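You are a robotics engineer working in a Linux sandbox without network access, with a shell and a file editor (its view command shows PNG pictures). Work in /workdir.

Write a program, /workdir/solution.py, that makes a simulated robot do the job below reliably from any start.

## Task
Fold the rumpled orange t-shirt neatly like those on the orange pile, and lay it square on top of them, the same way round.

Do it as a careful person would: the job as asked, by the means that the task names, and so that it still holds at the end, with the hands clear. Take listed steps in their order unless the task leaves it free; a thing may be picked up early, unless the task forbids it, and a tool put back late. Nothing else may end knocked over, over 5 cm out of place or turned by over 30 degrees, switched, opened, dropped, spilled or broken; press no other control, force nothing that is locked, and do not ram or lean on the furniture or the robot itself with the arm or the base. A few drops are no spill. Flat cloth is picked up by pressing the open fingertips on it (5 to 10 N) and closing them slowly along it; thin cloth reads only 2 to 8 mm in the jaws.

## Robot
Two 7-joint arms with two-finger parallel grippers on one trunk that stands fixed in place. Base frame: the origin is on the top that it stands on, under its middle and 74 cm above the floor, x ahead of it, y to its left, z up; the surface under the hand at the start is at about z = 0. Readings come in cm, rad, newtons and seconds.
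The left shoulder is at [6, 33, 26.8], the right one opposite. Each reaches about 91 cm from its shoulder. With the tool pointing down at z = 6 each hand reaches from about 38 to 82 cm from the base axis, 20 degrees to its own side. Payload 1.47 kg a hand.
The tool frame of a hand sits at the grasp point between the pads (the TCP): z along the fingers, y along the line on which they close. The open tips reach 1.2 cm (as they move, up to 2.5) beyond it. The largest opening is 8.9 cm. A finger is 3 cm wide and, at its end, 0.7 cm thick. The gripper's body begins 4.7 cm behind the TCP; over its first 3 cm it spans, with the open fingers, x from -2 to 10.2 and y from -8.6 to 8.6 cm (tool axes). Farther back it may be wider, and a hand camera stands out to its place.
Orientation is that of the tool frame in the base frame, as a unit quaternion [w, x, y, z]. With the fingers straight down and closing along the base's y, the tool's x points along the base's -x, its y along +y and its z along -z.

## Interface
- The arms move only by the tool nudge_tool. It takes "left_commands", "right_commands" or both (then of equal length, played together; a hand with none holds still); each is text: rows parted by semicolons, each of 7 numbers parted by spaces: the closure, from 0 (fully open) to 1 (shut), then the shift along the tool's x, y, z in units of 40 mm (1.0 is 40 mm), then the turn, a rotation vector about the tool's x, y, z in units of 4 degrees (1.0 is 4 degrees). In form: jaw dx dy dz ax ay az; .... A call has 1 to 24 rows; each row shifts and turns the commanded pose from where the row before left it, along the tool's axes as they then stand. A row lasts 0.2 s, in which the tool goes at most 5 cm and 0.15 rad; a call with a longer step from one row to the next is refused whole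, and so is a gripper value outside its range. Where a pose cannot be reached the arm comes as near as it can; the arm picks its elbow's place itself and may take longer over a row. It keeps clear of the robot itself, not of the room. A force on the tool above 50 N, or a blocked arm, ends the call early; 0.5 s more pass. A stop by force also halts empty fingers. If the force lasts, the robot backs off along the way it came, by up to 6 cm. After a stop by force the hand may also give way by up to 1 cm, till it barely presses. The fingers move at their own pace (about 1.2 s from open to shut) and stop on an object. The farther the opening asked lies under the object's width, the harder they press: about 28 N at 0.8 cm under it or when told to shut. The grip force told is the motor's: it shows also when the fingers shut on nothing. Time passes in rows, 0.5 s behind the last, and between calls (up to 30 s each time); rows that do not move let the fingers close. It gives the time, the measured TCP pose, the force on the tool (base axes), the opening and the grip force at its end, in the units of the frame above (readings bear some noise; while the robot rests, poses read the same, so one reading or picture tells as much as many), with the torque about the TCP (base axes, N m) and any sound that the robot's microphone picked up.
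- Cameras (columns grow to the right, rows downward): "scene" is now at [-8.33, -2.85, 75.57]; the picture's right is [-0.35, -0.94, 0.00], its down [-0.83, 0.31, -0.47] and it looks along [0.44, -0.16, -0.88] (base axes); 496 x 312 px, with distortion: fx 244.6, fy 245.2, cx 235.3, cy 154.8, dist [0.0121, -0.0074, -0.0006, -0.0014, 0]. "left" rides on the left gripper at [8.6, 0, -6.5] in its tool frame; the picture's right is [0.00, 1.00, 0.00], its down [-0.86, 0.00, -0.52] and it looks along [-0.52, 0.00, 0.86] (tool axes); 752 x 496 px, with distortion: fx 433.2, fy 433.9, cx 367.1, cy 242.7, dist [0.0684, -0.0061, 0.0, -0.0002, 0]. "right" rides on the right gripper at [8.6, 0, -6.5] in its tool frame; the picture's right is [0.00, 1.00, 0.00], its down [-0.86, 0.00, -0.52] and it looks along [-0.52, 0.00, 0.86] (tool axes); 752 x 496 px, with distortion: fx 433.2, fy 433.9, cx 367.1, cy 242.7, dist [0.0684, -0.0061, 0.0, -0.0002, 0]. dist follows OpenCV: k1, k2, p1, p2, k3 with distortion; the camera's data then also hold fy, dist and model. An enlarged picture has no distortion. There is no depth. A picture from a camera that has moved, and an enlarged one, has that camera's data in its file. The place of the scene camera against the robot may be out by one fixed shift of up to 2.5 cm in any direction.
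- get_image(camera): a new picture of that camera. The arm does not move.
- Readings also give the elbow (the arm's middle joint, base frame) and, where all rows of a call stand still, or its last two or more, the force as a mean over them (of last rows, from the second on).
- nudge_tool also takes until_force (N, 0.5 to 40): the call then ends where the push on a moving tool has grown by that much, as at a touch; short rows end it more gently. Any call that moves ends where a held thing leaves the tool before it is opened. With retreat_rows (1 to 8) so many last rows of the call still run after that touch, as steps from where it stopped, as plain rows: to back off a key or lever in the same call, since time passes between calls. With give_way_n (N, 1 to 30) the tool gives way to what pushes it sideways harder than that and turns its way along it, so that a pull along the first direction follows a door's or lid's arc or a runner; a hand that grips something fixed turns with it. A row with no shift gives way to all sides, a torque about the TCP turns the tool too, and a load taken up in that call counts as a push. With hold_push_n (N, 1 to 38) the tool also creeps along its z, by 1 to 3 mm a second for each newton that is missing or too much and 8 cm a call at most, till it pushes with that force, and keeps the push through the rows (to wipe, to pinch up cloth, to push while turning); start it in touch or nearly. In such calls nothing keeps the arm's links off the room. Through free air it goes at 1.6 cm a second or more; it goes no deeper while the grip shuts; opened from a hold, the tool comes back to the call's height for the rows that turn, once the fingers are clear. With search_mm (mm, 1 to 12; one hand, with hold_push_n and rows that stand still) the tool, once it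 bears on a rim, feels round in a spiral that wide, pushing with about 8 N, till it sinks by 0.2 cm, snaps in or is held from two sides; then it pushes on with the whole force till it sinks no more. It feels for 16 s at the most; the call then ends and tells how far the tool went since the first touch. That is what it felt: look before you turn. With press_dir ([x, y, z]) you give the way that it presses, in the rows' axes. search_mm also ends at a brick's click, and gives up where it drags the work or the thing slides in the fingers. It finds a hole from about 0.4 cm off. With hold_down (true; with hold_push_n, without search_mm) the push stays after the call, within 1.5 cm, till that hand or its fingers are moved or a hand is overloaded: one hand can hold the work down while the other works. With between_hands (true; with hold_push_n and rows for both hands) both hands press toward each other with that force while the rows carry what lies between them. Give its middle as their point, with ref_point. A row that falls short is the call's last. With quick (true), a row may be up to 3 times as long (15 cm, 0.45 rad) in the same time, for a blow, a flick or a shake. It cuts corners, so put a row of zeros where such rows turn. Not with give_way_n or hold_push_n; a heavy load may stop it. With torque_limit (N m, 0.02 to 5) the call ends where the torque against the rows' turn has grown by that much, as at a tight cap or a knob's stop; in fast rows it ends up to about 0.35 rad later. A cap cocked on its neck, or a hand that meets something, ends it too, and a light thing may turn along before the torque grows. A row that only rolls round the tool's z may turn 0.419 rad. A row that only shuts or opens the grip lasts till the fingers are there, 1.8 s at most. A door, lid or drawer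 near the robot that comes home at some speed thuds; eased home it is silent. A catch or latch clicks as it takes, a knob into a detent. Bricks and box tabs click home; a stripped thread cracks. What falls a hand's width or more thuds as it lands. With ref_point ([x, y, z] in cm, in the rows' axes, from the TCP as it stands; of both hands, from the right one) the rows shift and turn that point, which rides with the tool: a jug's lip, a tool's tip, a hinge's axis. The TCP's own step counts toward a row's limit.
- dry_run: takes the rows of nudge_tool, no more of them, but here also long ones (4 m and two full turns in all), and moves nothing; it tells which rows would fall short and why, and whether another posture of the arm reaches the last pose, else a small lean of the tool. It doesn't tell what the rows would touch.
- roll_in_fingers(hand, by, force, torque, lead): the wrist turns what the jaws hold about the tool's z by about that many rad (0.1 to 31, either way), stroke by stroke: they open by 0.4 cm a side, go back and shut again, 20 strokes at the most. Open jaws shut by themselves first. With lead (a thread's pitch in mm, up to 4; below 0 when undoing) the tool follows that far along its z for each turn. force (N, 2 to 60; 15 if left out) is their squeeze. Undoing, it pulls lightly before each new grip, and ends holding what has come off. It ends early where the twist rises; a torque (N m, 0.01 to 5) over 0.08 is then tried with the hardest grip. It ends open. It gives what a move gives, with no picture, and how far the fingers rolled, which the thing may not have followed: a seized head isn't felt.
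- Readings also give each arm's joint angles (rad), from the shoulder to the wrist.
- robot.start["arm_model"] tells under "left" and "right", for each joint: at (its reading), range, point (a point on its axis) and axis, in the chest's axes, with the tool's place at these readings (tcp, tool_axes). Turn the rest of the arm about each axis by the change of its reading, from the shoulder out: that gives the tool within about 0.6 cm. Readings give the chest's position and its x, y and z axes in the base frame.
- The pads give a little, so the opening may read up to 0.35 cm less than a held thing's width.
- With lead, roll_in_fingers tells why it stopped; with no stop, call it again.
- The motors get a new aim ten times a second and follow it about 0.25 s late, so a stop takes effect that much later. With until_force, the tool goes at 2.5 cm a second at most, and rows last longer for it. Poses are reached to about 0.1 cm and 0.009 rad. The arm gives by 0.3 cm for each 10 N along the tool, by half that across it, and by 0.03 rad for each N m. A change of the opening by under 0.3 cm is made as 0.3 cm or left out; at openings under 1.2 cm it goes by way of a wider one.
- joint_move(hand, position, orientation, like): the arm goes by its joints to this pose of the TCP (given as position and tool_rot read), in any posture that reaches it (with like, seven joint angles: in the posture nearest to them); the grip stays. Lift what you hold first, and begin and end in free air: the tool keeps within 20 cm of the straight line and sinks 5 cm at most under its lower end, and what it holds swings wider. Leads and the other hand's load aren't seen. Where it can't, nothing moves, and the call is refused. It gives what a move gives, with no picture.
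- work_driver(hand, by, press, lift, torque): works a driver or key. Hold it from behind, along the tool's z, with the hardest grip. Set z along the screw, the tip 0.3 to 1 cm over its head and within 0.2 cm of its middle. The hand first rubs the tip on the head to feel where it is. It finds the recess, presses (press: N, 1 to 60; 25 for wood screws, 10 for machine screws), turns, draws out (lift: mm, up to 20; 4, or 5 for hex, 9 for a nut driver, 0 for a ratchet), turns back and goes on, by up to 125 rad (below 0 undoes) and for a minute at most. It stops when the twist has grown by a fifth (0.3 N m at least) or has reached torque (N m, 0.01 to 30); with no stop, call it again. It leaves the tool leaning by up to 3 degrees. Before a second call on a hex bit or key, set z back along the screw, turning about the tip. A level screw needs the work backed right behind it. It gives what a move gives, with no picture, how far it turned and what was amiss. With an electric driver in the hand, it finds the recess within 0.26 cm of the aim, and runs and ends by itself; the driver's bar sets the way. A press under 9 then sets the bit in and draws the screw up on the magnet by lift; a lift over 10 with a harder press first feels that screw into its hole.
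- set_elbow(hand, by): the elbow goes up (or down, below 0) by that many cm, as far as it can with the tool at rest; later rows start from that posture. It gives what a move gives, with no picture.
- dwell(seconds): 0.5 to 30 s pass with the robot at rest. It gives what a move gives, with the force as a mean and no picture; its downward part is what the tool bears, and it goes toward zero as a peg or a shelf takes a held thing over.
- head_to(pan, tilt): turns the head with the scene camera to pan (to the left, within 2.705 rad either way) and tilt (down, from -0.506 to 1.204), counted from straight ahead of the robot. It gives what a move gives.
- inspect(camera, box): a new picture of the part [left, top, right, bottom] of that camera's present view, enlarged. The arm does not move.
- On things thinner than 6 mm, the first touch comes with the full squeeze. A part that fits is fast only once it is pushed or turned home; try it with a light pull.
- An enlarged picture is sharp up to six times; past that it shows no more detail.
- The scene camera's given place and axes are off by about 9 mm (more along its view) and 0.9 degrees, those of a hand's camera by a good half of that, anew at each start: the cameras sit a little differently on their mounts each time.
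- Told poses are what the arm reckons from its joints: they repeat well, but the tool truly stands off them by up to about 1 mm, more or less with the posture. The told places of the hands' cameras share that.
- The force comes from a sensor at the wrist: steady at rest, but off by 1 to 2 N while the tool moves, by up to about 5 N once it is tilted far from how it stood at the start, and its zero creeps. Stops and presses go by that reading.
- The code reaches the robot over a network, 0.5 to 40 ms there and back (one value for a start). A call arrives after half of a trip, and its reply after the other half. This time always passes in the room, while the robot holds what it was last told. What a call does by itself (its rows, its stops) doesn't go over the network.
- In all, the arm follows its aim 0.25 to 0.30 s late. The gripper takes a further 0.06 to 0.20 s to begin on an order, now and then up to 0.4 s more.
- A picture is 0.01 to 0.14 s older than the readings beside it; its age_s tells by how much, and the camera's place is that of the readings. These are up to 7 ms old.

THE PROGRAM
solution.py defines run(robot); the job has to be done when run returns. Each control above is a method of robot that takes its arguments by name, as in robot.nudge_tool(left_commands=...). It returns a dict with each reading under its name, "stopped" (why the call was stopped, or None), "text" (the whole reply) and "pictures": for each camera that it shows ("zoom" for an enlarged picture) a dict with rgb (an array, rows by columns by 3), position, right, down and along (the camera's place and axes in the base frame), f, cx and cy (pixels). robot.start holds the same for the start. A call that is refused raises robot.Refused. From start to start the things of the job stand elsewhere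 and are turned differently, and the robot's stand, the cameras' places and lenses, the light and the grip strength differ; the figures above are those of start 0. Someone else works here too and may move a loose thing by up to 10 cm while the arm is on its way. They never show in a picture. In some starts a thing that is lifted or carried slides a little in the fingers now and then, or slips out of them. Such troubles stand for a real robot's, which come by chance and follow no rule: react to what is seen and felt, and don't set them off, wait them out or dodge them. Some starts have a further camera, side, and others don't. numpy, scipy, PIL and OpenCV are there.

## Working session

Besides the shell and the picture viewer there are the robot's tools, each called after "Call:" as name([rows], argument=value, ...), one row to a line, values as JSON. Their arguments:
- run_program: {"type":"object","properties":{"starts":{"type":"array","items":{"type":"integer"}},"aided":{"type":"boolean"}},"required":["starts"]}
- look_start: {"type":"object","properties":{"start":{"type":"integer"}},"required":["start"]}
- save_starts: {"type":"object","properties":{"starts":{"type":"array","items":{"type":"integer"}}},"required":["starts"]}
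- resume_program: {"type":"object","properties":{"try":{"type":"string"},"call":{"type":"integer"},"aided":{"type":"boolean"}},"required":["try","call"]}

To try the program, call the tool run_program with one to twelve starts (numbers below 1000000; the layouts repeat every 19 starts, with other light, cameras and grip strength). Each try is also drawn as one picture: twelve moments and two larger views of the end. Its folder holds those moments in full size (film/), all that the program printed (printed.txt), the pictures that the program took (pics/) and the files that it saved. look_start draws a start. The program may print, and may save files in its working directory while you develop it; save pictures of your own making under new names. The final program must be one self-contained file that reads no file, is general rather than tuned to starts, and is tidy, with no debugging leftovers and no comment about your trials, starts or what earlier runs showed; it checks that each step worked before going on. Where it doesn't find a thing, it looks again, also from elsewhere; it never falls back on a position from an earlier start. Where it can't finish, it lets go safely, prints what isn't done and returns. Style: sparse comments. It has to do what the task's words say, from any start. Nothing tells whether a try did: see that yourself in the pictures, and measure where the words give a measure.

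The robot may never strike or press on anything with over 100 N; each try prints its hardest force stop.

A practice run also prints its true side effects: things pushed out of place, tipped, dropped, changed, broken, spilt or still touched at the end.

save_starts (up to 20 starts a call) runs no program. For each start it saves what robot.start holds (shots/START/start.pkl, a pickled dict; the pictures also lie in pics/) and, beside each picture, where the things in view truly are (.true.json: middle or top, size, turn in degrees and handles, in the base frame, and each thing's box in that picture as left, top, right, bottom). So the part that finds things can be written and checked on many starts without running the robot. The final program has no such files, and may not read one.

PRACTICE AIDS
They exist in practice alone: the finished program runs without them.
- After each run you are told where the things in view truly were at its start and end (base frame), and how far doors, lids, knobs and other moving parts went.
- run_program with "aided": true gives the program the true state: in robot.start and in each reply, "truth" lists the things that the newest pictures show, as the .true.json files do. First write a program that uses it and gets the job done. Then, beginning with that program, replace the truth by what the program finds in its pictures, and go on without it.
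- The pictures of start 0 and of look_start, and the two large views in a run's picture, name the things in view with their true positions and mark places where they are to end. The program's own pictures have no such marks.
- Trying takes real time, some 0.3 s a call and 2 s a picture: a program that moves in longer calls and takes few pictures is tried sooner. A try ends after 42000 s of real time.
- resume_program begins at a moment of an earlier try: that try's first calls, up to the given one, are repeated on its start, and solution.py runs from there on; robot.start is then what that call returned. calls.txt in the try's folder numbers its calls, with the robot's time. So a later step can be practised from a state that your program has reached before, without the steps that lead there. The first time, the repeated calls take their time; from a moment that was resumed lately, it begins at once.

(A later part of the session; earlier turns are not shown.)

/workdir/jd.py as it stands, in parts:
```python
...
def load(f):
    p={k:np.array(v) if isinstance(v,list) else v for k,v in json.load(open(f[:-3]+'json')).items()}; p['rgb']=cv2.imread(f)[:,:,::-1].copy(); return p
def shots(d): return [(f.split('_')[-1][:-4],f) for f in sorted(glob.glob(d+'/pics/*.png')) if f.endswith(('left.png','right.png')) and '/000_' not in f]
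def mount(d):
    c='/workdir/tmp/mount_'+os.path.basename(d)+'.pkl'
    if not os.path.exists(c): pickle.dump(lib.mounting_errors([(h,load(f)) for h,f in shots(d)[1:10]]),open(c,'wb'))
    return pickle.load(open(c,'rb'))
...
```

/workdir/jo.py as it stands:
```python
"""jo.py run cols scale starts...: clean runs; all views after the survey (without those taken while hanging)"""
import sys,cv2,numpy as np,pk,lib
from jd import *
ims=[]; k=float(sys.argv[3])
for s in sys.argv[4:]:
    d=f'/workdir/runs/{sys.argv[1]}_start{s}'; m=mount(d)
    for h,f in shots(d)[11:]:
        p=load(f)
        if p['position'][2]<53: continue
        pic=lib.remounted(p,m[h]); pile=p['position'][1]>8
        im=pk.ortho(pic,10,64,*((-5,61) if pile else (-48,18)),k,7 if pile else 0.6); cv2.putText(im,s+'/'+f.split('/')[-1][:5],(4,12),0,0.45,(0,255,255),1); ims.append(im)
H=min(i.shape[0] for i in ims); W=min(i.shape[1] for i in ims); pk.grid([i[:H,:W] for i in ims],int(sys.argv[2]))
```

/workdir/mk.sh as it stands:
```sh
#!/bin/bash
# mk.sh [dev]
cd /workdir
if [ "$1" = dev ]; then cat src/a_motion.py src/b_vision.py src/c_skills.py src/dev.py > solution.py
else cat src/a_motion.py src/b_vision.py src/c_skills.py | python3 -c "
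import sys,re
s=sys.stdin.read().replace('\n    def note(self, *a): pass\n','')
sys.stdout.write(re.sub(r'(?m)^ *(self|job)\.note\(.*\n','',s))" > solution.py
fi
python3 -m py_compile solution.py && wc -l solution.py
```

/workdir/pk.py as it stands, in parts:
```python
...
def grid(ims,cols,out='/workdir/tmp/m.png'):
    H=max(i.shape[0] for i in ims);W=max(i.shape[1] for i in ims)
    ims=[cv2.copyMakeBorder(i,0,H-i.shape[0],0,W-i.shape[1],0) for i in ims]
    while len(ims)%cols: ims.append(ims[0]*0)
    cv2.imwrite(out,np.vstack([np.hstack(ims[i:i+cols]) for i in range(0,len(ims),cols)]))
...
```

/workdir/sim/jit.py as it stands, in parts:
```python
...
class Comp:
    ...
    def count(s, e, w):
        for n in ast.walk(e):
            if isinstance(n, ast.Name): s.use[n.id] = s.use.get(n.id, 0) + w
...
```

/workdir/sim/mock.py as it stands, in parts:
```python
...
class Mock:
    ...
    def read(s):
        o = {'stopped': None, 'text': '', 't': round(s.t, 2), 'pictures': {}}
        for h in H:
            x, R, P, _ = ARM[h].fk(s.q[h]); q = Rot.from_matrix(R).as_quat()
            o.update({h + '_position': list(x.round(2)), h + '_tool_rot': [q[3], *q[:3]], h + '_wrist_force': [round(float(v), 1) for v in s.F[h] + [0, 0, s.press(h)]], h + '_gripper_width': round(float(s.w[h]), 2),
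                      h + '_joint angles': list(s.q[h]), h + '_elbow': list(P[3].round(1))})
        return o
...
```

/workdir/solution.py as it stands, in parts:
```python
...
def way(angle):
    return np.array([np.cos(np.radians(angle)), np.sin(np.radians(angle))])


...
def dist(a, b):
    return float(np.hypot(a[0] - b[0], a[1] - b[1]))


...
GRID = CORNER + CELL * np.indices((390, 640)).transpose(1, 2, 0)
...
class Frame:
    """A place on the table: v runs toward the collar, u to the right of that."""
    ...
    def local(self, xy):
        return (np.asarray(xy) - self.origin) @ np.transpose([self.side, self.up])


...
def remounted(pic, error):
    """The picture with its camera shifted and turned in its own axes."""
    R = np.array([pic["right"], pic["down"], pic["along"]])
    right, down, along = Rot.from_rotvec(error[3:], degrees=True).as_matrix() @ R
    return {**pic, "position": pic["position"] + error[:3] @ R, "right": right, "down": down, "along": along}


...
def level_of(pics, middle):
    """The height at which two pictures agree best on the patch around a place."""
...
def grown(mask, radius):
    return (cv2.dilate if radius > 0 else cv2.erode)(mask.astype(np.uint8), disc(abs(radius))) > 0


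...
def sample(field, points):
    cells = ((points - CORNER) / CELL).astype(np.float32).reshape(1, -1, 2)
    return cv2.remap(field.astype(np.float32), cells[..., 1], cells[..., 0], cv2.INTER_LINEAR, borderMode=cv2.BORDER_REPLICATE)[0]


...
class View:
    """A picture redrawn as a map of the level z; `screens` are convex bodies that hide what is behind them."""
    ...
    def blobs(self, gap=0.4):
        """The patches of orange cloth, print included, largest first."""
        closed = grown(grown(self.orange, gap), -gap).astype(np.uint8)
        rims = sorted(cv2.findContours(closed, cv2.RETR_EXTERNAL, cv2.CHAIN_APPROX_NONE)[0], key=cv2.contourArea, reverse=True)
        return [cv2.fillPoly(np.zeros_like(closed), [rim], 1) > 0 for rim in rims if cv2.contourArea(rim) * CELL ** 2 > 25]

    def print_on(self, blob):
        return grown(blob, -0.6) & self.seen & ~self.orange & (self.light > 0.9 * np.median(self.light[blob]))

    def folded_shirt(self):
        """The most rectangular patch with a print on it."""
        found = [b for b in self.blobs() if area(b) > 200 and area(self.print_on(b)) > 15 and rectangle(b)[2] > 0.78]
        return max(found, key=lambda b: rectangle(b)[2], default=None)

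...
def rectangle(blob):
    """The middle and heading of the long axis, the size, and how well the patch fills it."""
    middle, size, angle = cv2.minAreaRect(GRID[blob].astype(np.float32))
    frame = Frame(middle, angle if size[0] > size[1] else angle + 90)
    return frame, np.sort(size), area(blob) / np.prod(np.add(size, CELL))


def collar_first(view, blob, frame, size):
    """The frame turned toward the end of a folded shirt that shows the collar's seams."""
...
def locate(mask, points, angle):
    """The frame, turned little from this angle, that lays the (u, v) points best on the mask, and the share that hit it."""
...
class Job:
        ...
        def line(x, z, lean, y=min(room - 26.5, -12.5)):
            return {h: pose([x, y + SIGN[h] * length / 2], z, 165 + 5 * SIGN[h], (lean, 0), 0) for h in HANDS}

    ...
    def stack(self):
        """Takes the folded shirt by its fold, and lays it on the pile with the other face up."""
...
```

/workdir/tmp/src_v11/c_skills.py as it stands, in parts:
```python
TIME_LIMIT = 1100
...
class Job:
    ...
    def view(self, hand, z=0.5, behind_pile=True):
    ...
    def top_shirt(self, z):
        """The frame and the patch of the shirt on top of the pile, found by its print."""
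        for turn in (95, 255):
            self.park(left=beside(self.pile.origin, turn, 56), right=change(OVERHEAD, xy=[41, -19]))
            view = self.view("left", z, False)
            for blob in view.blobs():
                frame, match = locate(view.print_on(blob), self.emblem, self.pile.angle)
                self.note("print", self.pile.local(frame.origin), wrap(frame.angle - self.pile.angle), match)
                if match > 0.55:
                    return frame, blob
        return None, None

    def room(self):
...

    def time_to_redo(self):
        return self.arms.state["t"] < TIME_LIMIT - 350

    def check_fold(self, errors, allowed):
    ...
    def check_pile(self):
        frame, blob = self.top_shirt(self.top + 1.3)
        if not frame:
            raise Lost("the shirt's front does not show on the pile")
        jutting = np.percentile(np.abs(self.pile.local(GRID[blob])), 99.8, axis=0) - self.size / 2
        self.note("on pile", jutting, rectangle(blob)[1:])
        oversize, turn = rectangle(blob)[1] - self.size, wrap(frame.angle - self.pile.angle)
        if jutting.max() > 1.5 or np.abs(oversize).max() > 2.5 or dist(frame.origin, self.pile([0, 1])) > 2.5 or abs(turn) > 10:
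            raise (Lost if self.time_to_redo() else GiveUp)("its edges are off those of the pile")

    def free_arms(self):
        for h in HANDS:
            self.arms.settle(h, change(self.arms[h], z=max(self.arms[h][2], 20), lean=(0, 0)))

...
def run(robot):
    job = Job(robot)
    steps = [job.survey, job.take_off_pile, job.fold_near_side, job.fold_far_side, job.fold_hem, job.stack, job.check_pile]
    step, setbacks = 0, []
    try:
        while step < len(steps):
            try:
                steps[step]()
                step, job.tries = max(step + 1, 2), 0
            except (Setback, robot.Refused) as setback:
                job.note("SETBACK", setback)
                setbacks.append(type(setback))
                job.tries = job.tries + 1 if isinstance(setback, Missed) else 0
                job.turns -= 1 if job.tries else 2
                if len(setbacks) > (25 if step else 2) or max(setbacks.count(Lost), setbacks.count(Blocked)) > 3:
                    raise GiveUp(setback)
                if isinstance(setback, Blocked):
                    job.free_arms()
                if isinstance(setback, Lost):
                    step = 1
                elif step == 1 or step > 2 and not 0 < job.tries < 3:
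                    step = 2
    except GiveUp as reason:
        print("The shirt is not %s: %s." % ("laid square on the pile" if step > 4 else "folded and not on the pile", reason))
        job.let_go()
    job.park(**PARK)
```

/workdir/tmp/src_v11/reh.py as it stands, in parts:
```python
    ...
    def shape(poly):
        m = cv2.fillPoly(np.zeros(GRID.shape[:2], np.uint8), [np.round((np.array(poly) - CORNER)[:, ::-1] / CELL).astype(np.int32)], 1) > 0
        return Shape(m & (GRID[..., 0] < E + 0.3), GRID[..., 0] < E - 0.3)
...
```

View /workdir/tmp/m.png

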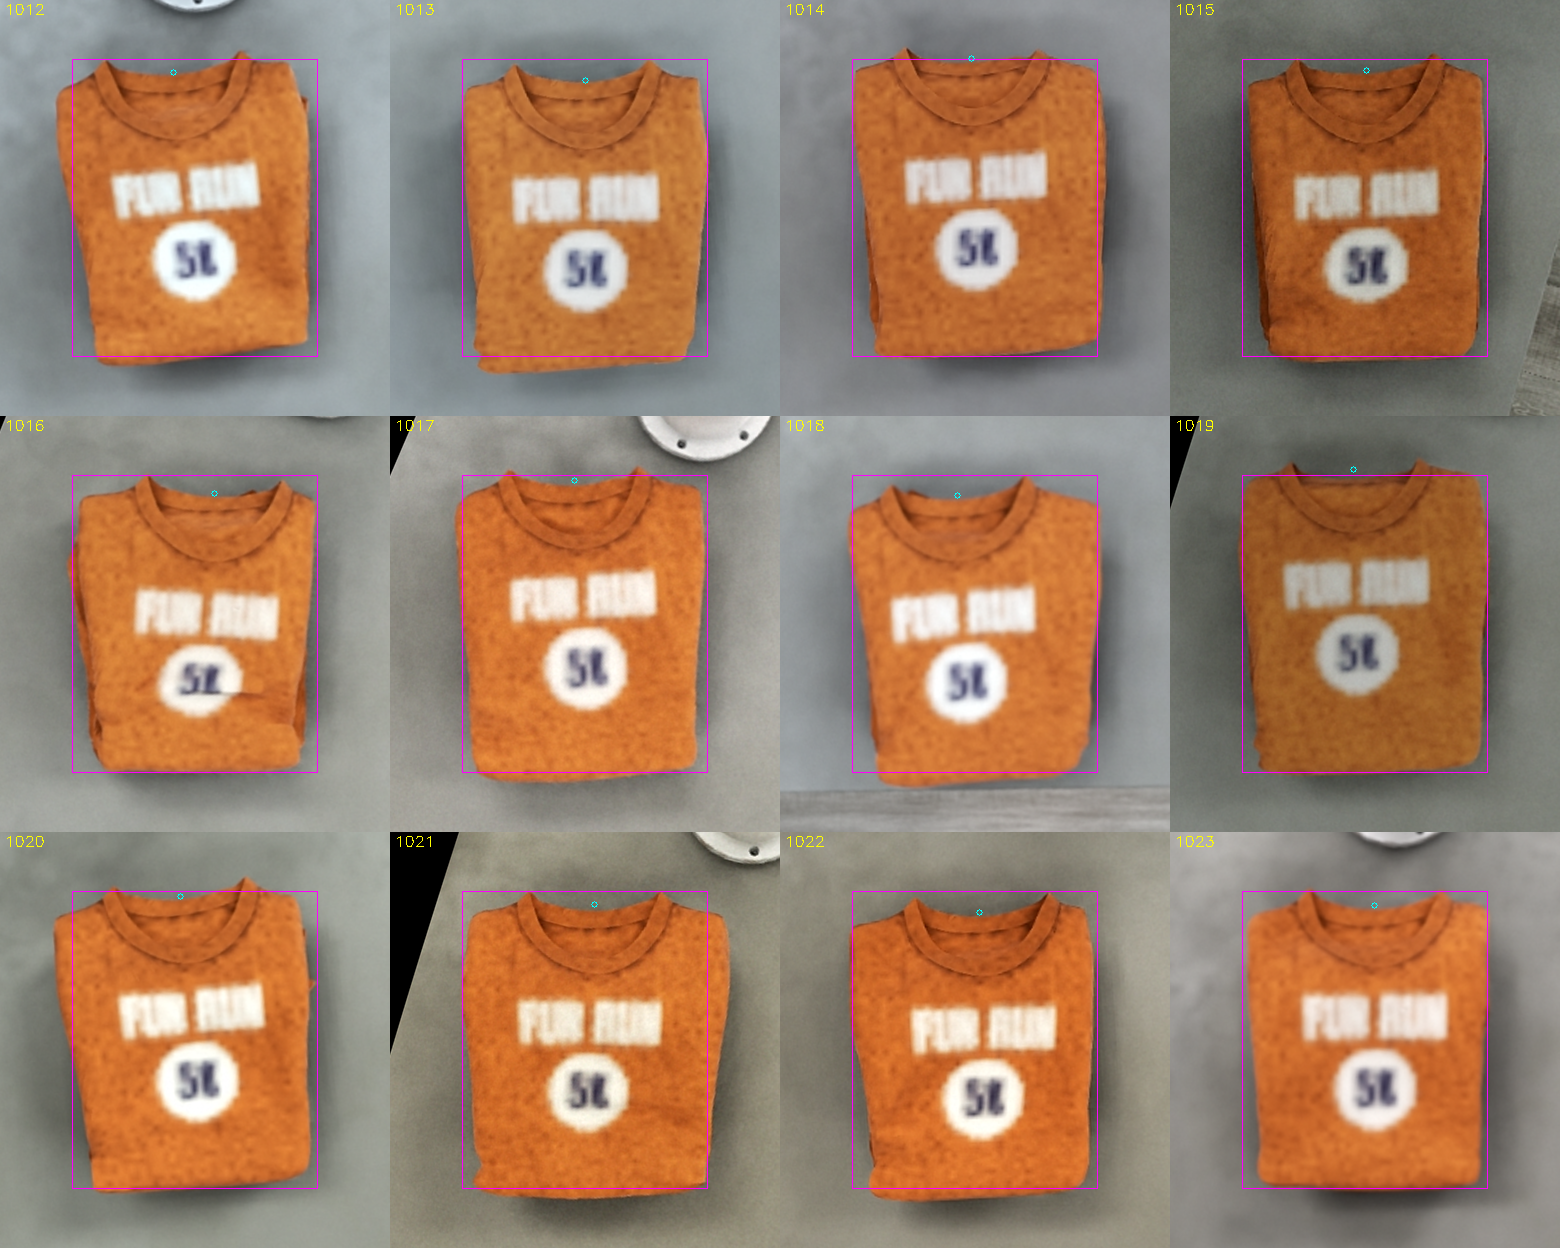

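```bash
cd /workdir; python3 jo.py 023 9 3.1 1012 1017 1020; cp tmp/m.png tmp/m_long.png; python3 jz.py 023 1016 1015 1018 1021; cp tmp/m.png tmp/m_z.png;  python3 jz.py 023 1012 1013 1014 1017 1019 1020 1022 1023; python3 jz.py 022 1003
```

```text
1016 (array([17. , 43.7]), array([15. , 16.2, 17.1])) (array([17.1, 22.1]), array([17.1, 17.3]))
1015 (array([17. , 43.6]), array([15.5, 16.3, 17.1])) (array([17.1, 21.8]), array([16.9, 17.3]))
1018 (array([17.2, 43.4]), array([16.1, 16.9, 17.5])) (array([17.1, 22. ]), array([16.9, 17.3]))
1021 (array([18.3, 43.5]), array([16.1, 18.3, 18.1])) (array([18.4, 22.9]), array([18.3, 18.2]))
1012 (array([17.2, 44. ]), array([15.7, 16.3, 17.3])) (array([17.2, 22. ]), array([17.3, 17.5]))
1013 (array([17.6, 43.7]), array([15.5, 16.9, 17.8])) (array([17.6, 22. ]), array([17.5, 17.7]))
1014 (array([18.1, 43.7]), array([16.3, 17.3, 18. ])) (array([18. , 22.3]), array([17.3, 18.1]))
1017 (array([18.2, 42.6]), array([16. , 17.7, 18.4])) (array([18.2, 22.6]), array([17.6, 18.3]))
1019 (array([18.4, 44.9]), array([16.6, 17.6, 17.5])) (array([17.7, 23.8]), array([18. , 17.7]))
1020 (array([17.4, 43.5]), array([16.3, 17. , 17.7])) (array([17.4, 22.6]), array([17.7, 17.7]))
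1022 (array([17.4, 43.8]), array([16.5, 16.9, 17.7])) (array([17.5, 22.1]), array([17.5, 17.5]))
1023 (array([17.5, 43.8]), array([15.9, 17.2, 17.8])) (array([17.6, 22.2]), array([17.7, 17.6]))
1003 (array([17.2, 44. ]), array([17.1, 17.3, 17.5])) (array([18., 22.]), array([17.7, 17.7]))
```

View /workdir/tmp/m_long.png

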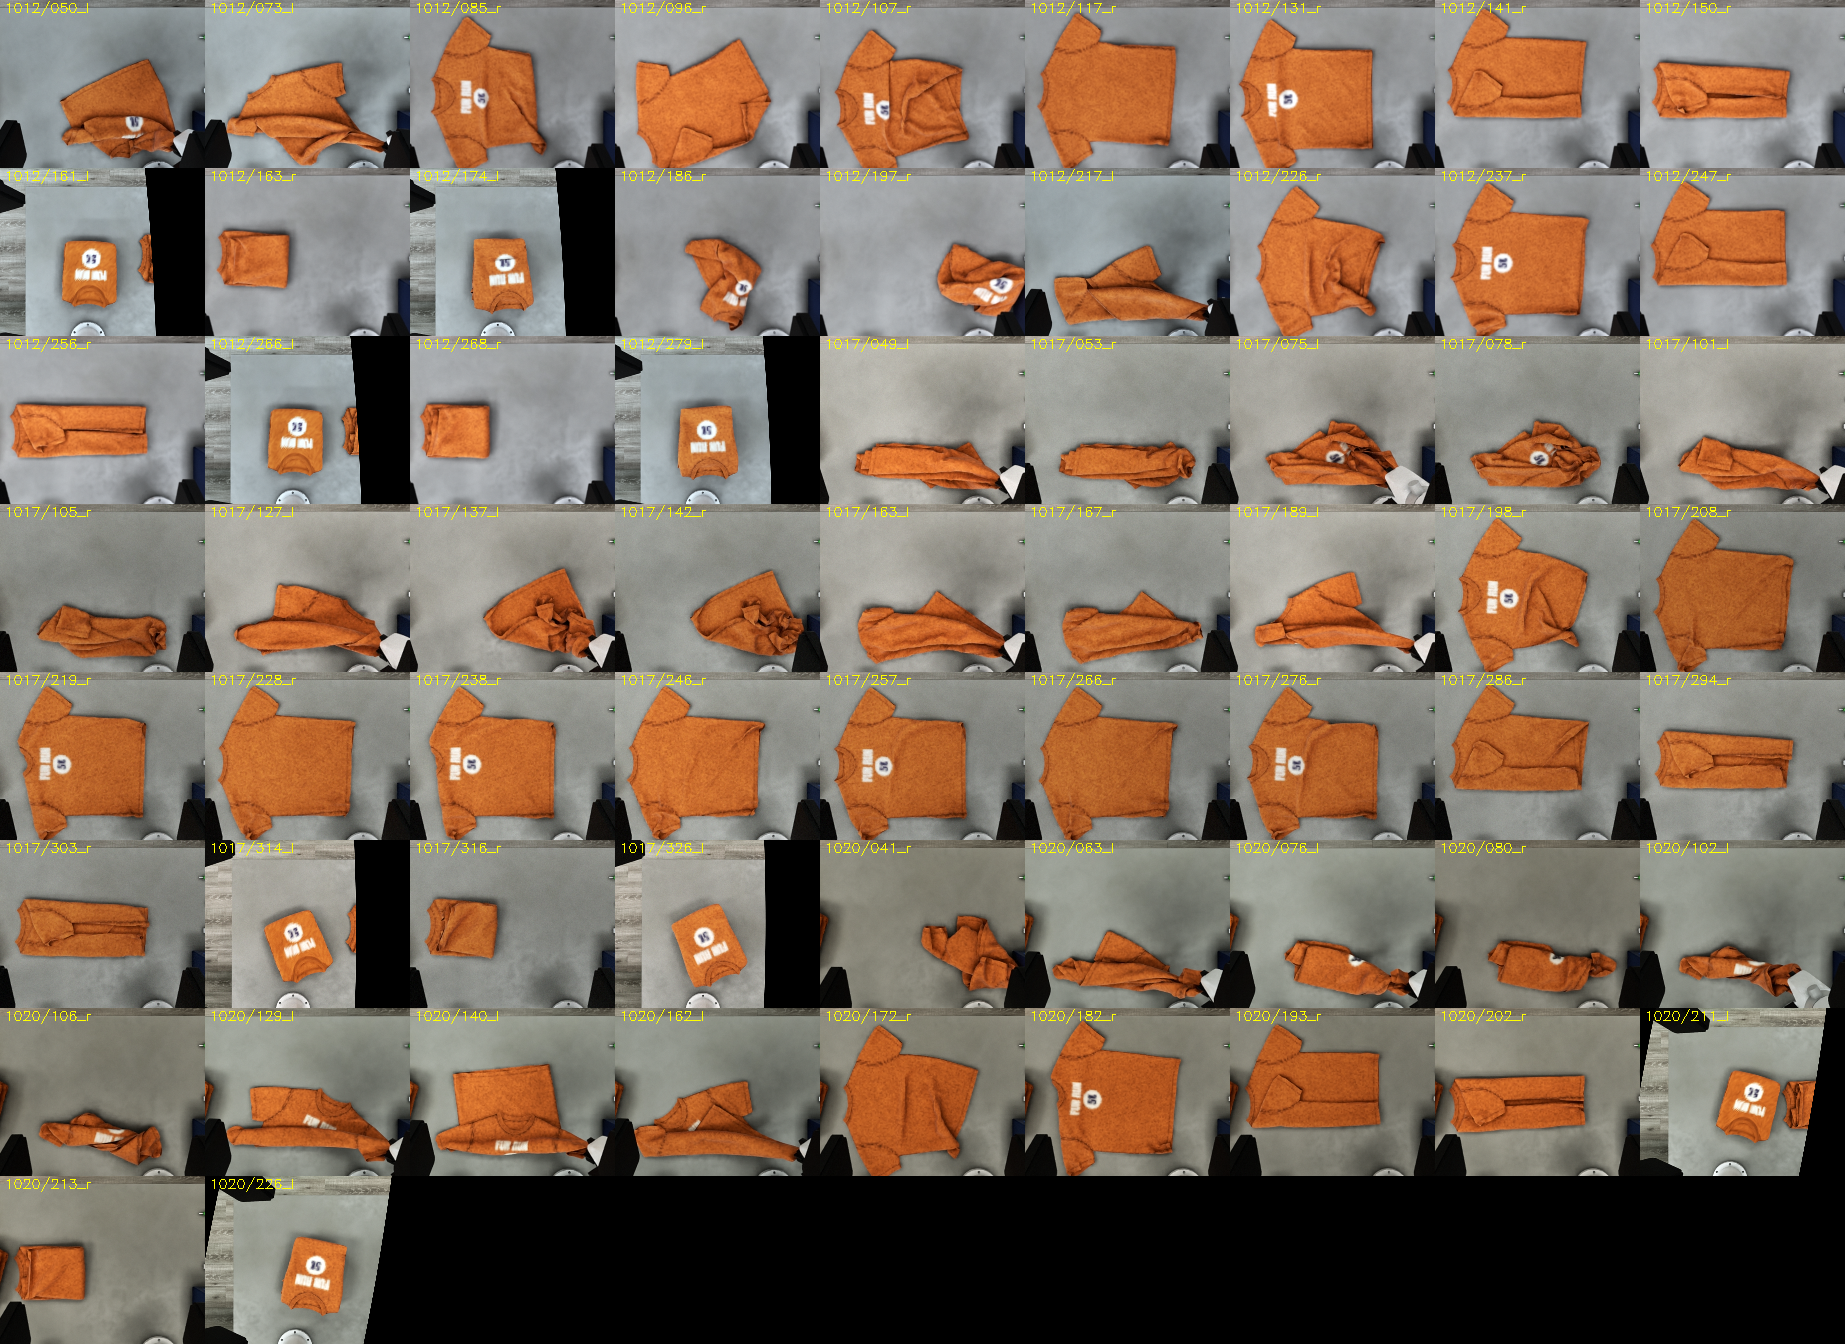

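View /workdir/tmp/m_z.png

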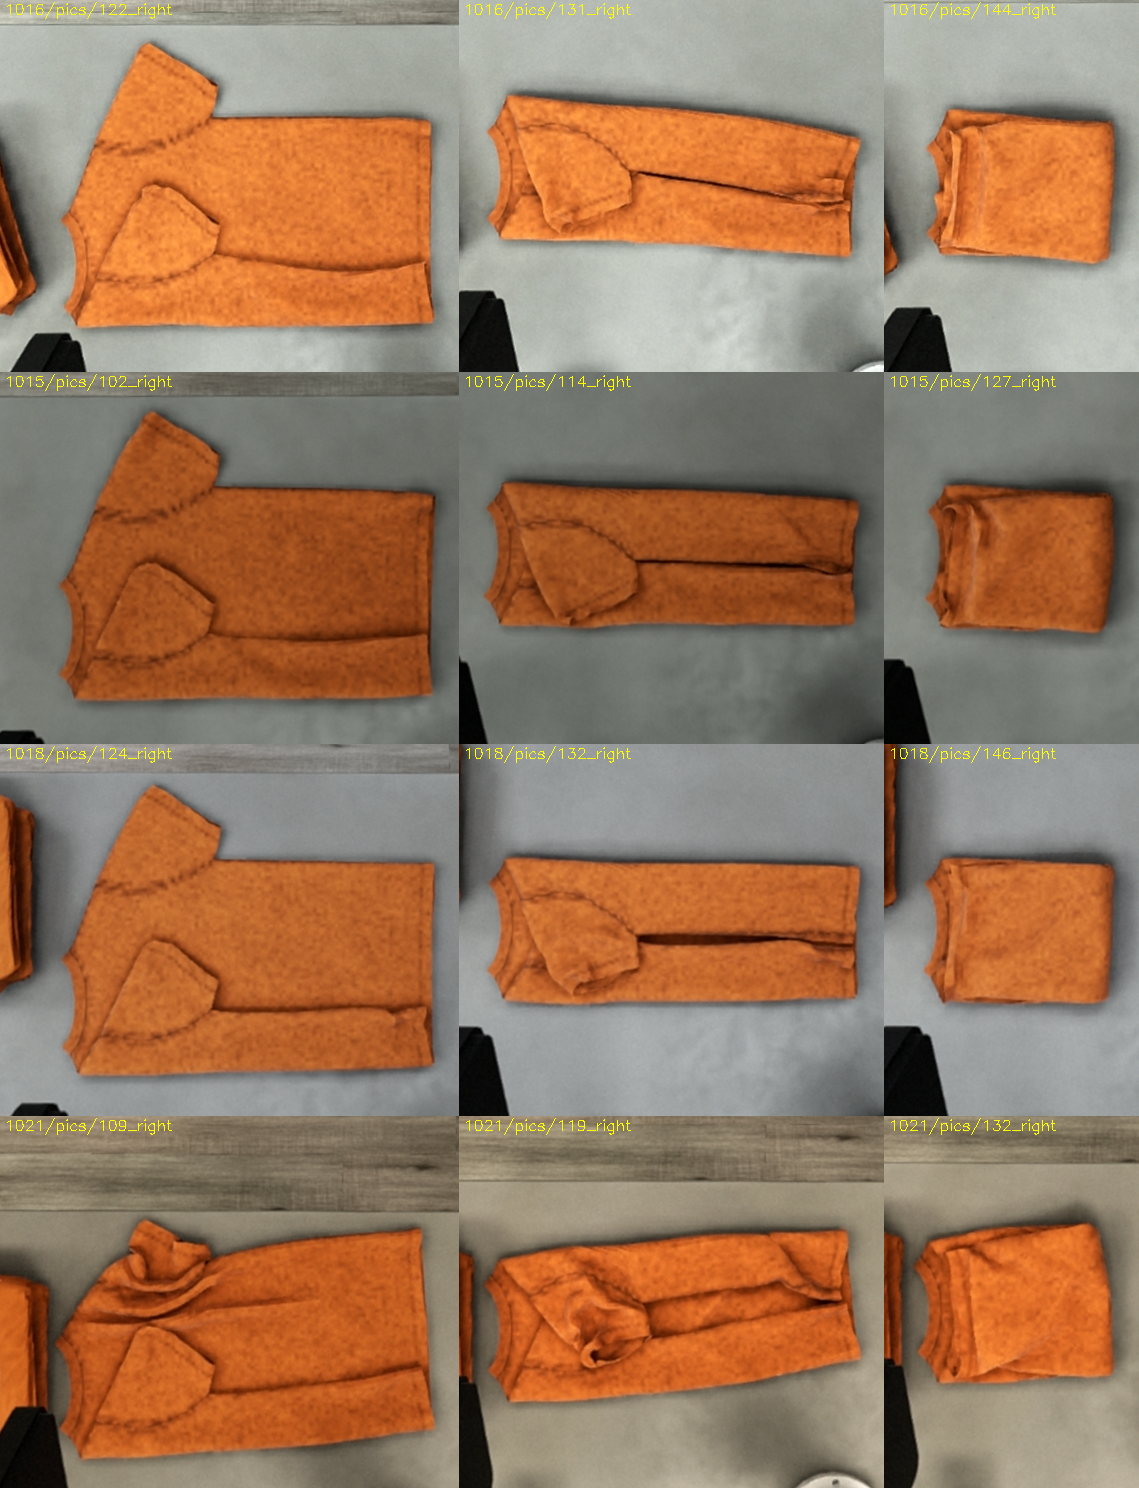

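```bash
cd /workdir; cat > pl.py <<'E'
"""collects all 'on pile' views of clean runs -> tmp/onpile.pkl"""
import sys,numpy as np,lib,pickle,glob
from jd import *
import solution as S
out=[]
for d in sorted(glob.glob('/workdir/runs/02[23]_start*')):
    s=d[-4:]; m=mount(d); sh=shots(d); P=[S.remounted(load(f),m[h]) for h,f in sh[1:10]]
    v=S.View(load(sh[0][1]),5); b=v.folded_shirt(); mark=S.GRID[v.print_on(b)].mean(0)
    top=S.level_of([P[2],P[7]],mark); v=S.View(P[4],top-0.6); b=v.folded_shirt(); fr,size,_=S.rectangle(b); pile=S.collar_first(v,b,fr,size); em=pile.local(S.GRID[v.print_on(b)])
    L=[(f,load(f)) for h,f in sh[11:] if h=='left']; L=[(f,p) for f,p in L if p['position'][1]>8 and p['position'][2]>53]
    for i,(f,p) in enumerate(L):
        pic=S.remounted(p,m['left']); z=top+1.3 if i%2 else top-0.6; v=S.View(pic,z)
        for b in v.blobs():
            fr,match=S.locate(v.print_on(b),em,pile.angle)
            if match>0.55: out.append(dict(name=s+'/'+f.split('/')[-1][:3],pic=pic,z=z,frame=(fr.origin,fr.angle),match=match,laid=i%2,em=em,size=size)); break
pickle.dump(out,open('/workdir/tmp/onpile.pkl','wb')); print([(o['name'],round(float(o['match']),2)) for o in out if o['laid']])
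E
python3 pl.py; cat > pl2.py <<'E'
import pickle,cv2,numpy as np,pk,solution as S
ims=[]
for o in pickle.load(open('/workdir/tmp/onpile.pkl','rb')):
    if not o['laid']: continue
    v=S.View(o['pic'],o['z']); F=S.Frame(*o['frame']); b=min(v.blobs(),key=lambda b:S.dist(S.GRID[b].mean(0),F.origin))
    uv=np.stack(np.meshgrid(np.arange(-12,12,0.2),np.arange(12,-14,-0.2)),-1); xy=F(uv.reshape(-1,2))
    g=lambda f:S.sample(f,xy).reshape(uv.shape[:2])
    pr=S.grown(S.grown(v.print_on(b),1.2),-0.6)
    ok=(g(S.grown(b,-1.2)&~pr)>0.5)&(uv[...,1]<3)
    L=g(np.log(v.light)); bh=cv2.morphologyEx(L,cv2.MORPH_BLACKHAT,np.ones((7,1),np.uint8))*ok
    best=0
    for a in range(-30,31,10):
        k=np.zeros((15,15),np.float32); d=7*S.way(a); cv2.line(k,tuple(np.round(7-d).astype(int).tolist()),tuple(np.round(7+d).astype(int).tolist()),1); best=np.maximum(best,cv2.filter2D(bh,-1,k/k.sum()))
    print(o['name'],'%.3f %.3f %.1f'%(best.max(),np.median(best[ok]),best.max()/np.median(best[ok])),'match %.2f'%o['match'])
    im=np.hstack([np.clip((L-np.median(L[ok]))*250+128,0,255),np.clip(best*1500,0,255)]).astype(np.uint8); im=cv2.cvtColor(cv2.resize(im,None,fx=1.5,fy=1.5),cv2.COLOR_GRAY2BGR); cv2.putText(im,o['name'],(190,14),0,0.5,(0,255,255),1); ims.append(im)
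pk.grid(ims,5)
E
python3 pl2.py
```

```text
[('1000/306', 0.92), ('1001/158', 0.93), ('1002/184', 0.93), ('1003/156', 0.93), ('1003/268', 0.89), ('1004/164', 0.93), ('1005/156', 0.94), ('1005/289', 0.91), ('1006/155', 0.92), ('1007/149', 0.93), ('1008/155', 0.93), ('1009/162', 0.94), ('1010/272', 0.93), ('1011/364', 0.91), ('1012/174', 0.88), ('1012/279', 0.92), ('1013/186', 0.94), ('1014/155', 0.94), ('1015/138', 0.91), ('1016/157', 0.88), ('1017/326', 0.94), ('1018/158', 0.93), ('1019/165', 0.94), ('1020/226', 0.93), ('1021/145', 0.93), ('1022/157', 0.93), ('1023/174', 0.94)]
1000/306 0.060 0.017 3.5 match 0.92
1001/158 0.080 0.016 5.1 match 0.93
1002/184 0.057 0.017 3.3 match 0.93
1003/156 0.061 0.021 2.9 match 0.93
1003/268 0.171 0.019 8.9 match 0.89
1004/164 0.055 0.015 3.7 match 0.93
1005/156 0.050 0.018 2.7 match 0.94
1005/289 0.050 0.019 2.7 match 0.91
1006/155 0.047 0.017 2.7 match 0.92
1007/149 0.072 0.019 3.9 match 0.93
1008/155 0.062 0.018 3.5 match 0.93
1009/162 0.056 0.017 3.4 match 0.94
1010/272 0.075 0.021 3.6 match 0.93
1011/364 0.053 0.018 2.9 match 0.91
1012/174 0.086 0.018 4.9 match 0.88
1012/279 0.072 0.015 4.8 match 0.92
1013/186 0.063 0.019 3.3 match 0.94
1014/155 0.060 0.019 3.1 match 0.94
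1015/138 0.087 0.020 4.3 match 0.91
1016/157 0.103 0.017 6.1 match 0.88
1017/326 0.057 0.017 3.3 match 0.94
1018/158 0.044 0.014 3.1 match 0.93
1019/165 0.052 0.018 2.9 match 0.94
1020/226 0.080 0.017 4.6 match 0.93
1021/145 0.083 0.021 3.9 match 0.93
1022/157 0.063 0.018 3.5 match 0.93
1023/174 0.055 0.013 4.3 match 0.94
```

View /workdir/tmp/m.png

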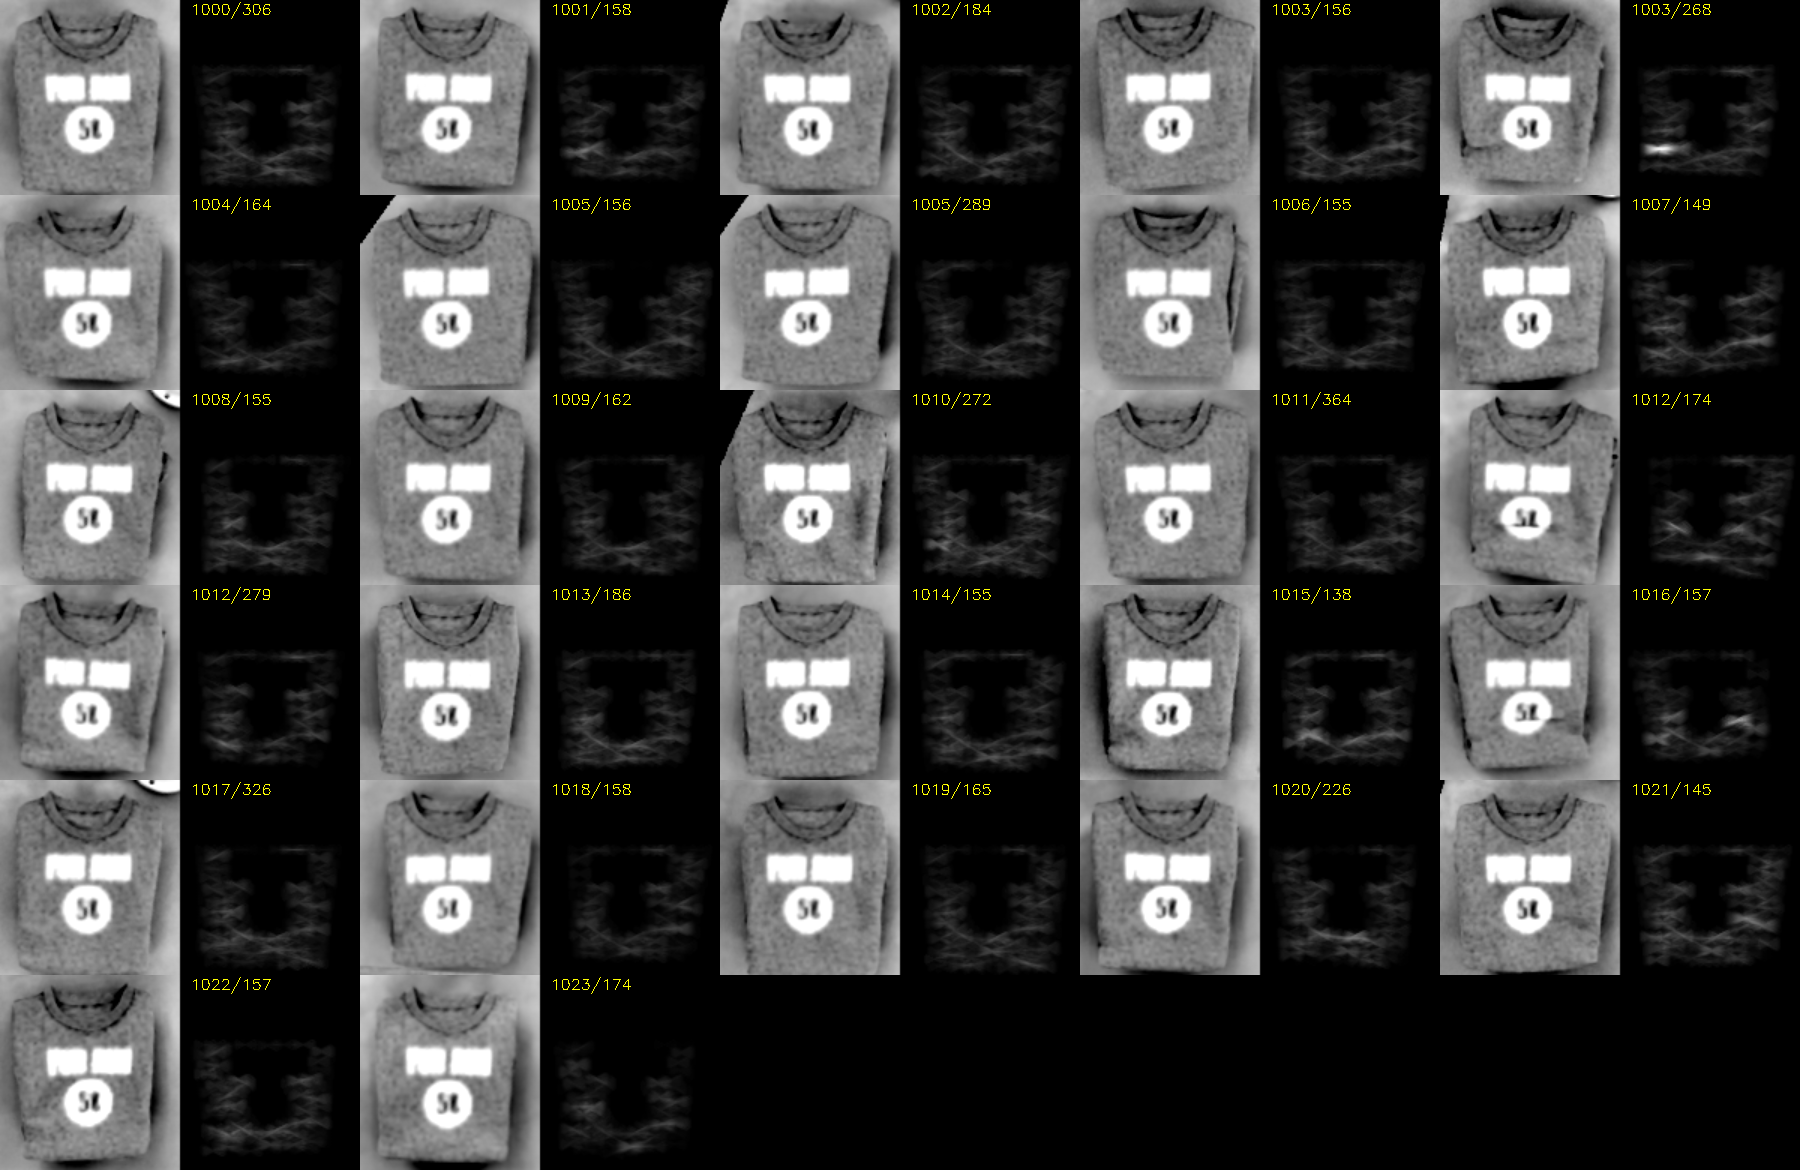

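```bash
cd /workdir; cat > pl3.py <<'E'
import pickle,cv2,numpy as np,pk,solution as S
np.set_printoptions(precision=2,suppress=True)
for o in pickle.load(open('/workdir/tmp/onpile.pkl','rb')):
    v=S.View(o['pic'],o['z']); F=S.Frame(*o['frame']); b=min(v.blobs(),key=lambda b:S.dist(S.GRID[b].mean(0),F.origin))
    P=F.local(S.GRID[v.print_on(b)]); E=o['em']
    ext=lambda p:np.ptp(np.percentile(p,[1,99],axis=0),axis=0)
    asp=lambda p:p.std(0)[1]/p.std(0)[0]
    if o['laid']: print(o['name'],'match %.2f (pile %.2f)'%(o['match'],pm),'ext',ext(P)-ext(E),'std',P.std(0)/E.std(0),'aspect %.3f'%(asp(P)/asp(E)),'area %.2f'%(len(P)/len(E)))
    else: pm=o['match']
E
python3 pl3.py
```

```text
1000/306 match 0.92 (pile 0.92) ext [ 0.75 -0.21] std [1.07 0.98] aspect 0.919 area 1.04
1001/158 match 0.93 (pile 0.93) ext [ 0.63 -0.15] std [1.07 0.98] aspect 0.909 area 1.05
1002/184 match 0.93 (pile 0.93) ext [0.82 0.25] std [1.07 1.  ] aspect 0.930 area 1.06
1003/156 match 0.93 (pile 0.93) ext [ 0.51 -0.06] std [1.06 0.99] aspect 0.928 area 1.05
1003/268 match 0.89 (pile 0.92) ext [ 0.62 -0.65] std [1.07 0.93] aspect 0.869 area 0.99
1004/164 match 0.93 (pile 0.94) ext [ 0.68 -0.08] std [1.08 0.99] aspect 0.913 area 1.07
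1005/156 match 0.94 (pile 0.93) ext [0.62 0.03] std [1.07 0.99] aspect 0.930 area 1.08
1005/289 match 0.91 (pile 0.92) ext [ 0.44 -0.33] std [1.05 0.95] aspect 0.905 area 1.03
1006/155 match 0.92 (pile 0.93) ext [ 0.46 -0.3 ] std [1.05 0.96] aspect 0.918 area 1.03
1007/149 match 0.93 (pile 0.92) ext [0.78 0.21] std [1.08 1.01] aspect 0.934 area 1.09
1008/155 match 0.93 (pile 0.92) ext [ 0.68 -0.09] std [1.07 0.99] aspect 0.919 area 1.05
1009/162 match 0.94 (pile 0.93) ext [0.43 0.02] std [1.05 0.99] aspect 0.944 area 1.06
1010/272 match 0.93 (pile 0.93) ext [ 0.67 -0.15] std [1.07 0.98] aspect 0.911 area 1.06
1011/364 match 0.91 (pile 0.92) ext [ 0.6  -0.19] std [1.08 0.97] aspect 0.903 area 1.04
1012/174 match 0.88 (pile 0.93) ext [ 0.5 -0.6] std [1.08 0.92] aspect 0.850 area 0.99
1012/279 match 0.92 (pile 0.93) ext [ 0.43 -0.09] std [1.06 0.98] aspect 0.918 area 1.04
1013/186 match 0.94 (pile 0.93) ext [0.6 0. ] std [1.07 1.  ] aspect 0.929 area 1.07
1014/155 match 0.94 (pile 0.92) ext [ 0.4  -0.01] std [1.04 0.99] aspect 0.956 area 1.07
1015/138 match 0.91 (pile 0.92) ext [ 0.58 -0.33] std [1.08 0.97] aspect 0.893 area 1.04
1016/157 match 0.88 (pile 0.93) ext [ 0.6  -0.72] std [1.08 0.91] aspect 0.844 area 0.99
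1017/326 match 0.94 (pile 0.93) ext [0.76 0.19] std [1.08 1.01] aspect 0.941 area 1.08
1018/158 match 0.93 (pile 0.93) ext [ 0.53 -0.17] std [1.06 0.96] aspect 0.903 area 1.05
1019/165 match 0.94 (pile 0.93) ext [ 0.81 -0.07] std [1.07 0.97] aspect 0.912 area 1.09
1020/226 match 0.93 (pile 0.93) ext [ 0.63 -0.04] std [1.08 0.99] aspect 0.919 area 1.07
1021/145 match 0.93 (pile 0.92) ext [0.66 0.  ] std [1.07 0.97] aspect 0.904 area 1.06
1022/157 match 0.93 (pile 0.93) ext [ 0.59 -0.06] std [1.06 0.98] aspect 0.922 area 1.07
1023/174 match 0.94 (pile 0.93) ext [0.66 0.23] std [1.07 1.01] aspect 0.944 area 1.08
```

```bash
cd /workdir; python3 - <<'E'
p='src/c_skills.py'; s=open(p).read()
def rep(a,b):
    global s
    assert s.count(a)==1,a
    s=s.replace(a,b)
rep('"""The frame and the patch of the shirt on top of the pile, found by its print."""','"""The frame of the shirt on top of the pile, found by its print, and the places of its cloth and its print."""')
rep("""                frame, match = locate(view.print_on(blob), self.emblem, self.pile.angle)
""","""                emblem = view.print_on(blob)
                frame, match = locate(emblem, self.emblem, self.pile.angle)
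""")
rep("""                    return frame, blob
        return None, None
""","""                    return frame, blob, emblem
        return None, None, None
""")
rep("frame, blob = self.top_shirt(self.top + 1.3)","frame, blob, emblem = self.top_shirt(self.top + 1.3)")
rep("""            raise (Lost if self.time_to_redo() else GiveUp)("its edges are off those of the pile")
""","""            raise (Lost if self.time_to_redo() else GiveUp)("its edges are off those of the pile")
        # A pleat in the top layer shortens the print.
        if frame.local(GRID[emblem])[:, 1].std() < 0.935 * self.emblem[:, 1].std():
            raise (Lost if self.time_to_redo(650) else GiveUp)("its front has a pleat")
""")
rep("""    def time_to_redo(self):
        return self.arms.state["t"] < TIME_LIMIT - 350
""","""    def time_to_redo(self, seconds=350):
        return self.arms.state["t"] < TIME_LIMIT - seconds
""")
rep('"laid square on the pile" if step > 4','"laid neatly on the pile" if step > 4')
open(p,'w').write(s)
E
./mk.sh; diff solution.py tmp/solution_v11.py
cat > ck.py <<'E'
"""runs the real check_pile on the stored views"""
import pickle,types,numpy as np,solution as S
D=pickle.load(open('/workdir/tmp/onpile.pkl','rb'))
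for a,o in zip(D[::2],D[1::2]):
    j=S.Job.__new__(S.Job); j.pile=S.Frame(*a['frame']); j.emblem=o['em']; j.size=o['size']; j.top=o['z']-1.3
    j.arms=types.SimpleNamespace(state={'t':250}); j.park=lambda **k:None; j.view=lambda h,z,b:S.View(o['pic'],z)
    try: j.check_pile(); r='ok'
    except Exception as e: r=repr(e)
    print(o['name'],r)
E
python3 ck.py
```

```text
1057 solution.py
648c648
<         """The frame of the shirt on top of the pile, found by its print, and the places of its cloth and its print."""
---
>         """The frame and the patch of the shirt on top of the pile, found by its print."""
653,654c653
<                 emblem = view.print_on(blob)
<                 frame, match = locate(emblem, self.emblem, self.pile.angle)
---
>                 frame, match = locate(view.print_on(blob), self.emblem, self.pile.angle)
656,657c655,656
<                     return frame, blob, emblem
<         return None, None, None
---
>                     return frame, blob
>         return None, None
890,891c889,890
<     def time_to_redo(self, seconds=350):
<         return self.arms.state["t"] < TIME_LIMIT - seconds
---
>     def time_to_redo(self):
>         return self.arms.state["t"] < TIME_LIMIT - 350
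1014c1013
<         frame, blob, emblem = self.top_shirt(self.top + 1.3)
---
>         frame, blob = self.top_shirt(self.top + 1.3)
1021,1023d1019
<         # A pleat in the top layer shortens the print.
<         if frame.local(GRID[emblem])[:, 1].std() < 0.935 * self.emblem[:, 1].std():
<             raise (Lost if self.time_to_redo(650) else GiveUp)("its front has a pleat")
1055c1051
<         print("The shirt is not %s: %s." % ("laid neatly on the pile" if step > 4 else "folded and not on the pile", reason))
---
>         print("The shirt is not %s: %s." % ("laid square on the pile" if step > 4 else "folded and not on the pile", reason))
1000/306 ok
1001/158 ok
1002/184 ok
1003/156 Lost('its edges are off those of the pile')
1003/268 Lost('its front has a pleat')
1004/164 Lost('its edges are off those of the pile')
1005/156 Lost('its edges are off those of the pile')
1005/289 ok
1006/155 ok
1007/149 Lost('its edges are off those of the pile')
1008/155 ok
1009/162 ok
1010/272 Lost('its edges are off those of the pile')
1011/364 ok
1012/174 Lost('its edges are off those of the pile')
1012/279 ok
1013/186 ok
1014/155 ok
1015/138 ok
1016/157 Lost('its front has a pleat')
1017/326 ok
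1018/158 ok
1019/165 ok
1020/226 ok
1021/145 ok
1022/157 ok
1023/174 ok
```

```bash
cd /workdir; python3 - <<'E'
p='src/c_skills.py'; s=open(p).read()
s=s.replace('"""The frame of the shirt on top of the pile, found by its print, and the places of its cloth and its print."""','"""The frame, the patch and the print of the shirt on top of the pile."""')
open(p,'w').write(s)
E
./mk.sh; python3 ck.py | grep -c ok; python3 -m pyflakes solution.py 2>&1 | head; cp solution.py tmp/solution_v12.py; rm -rf tmp/src_v12; cp -r src tmp/src_v12
```

```text
1057 solution.py
19
python3.13: No module named pyflakes
```

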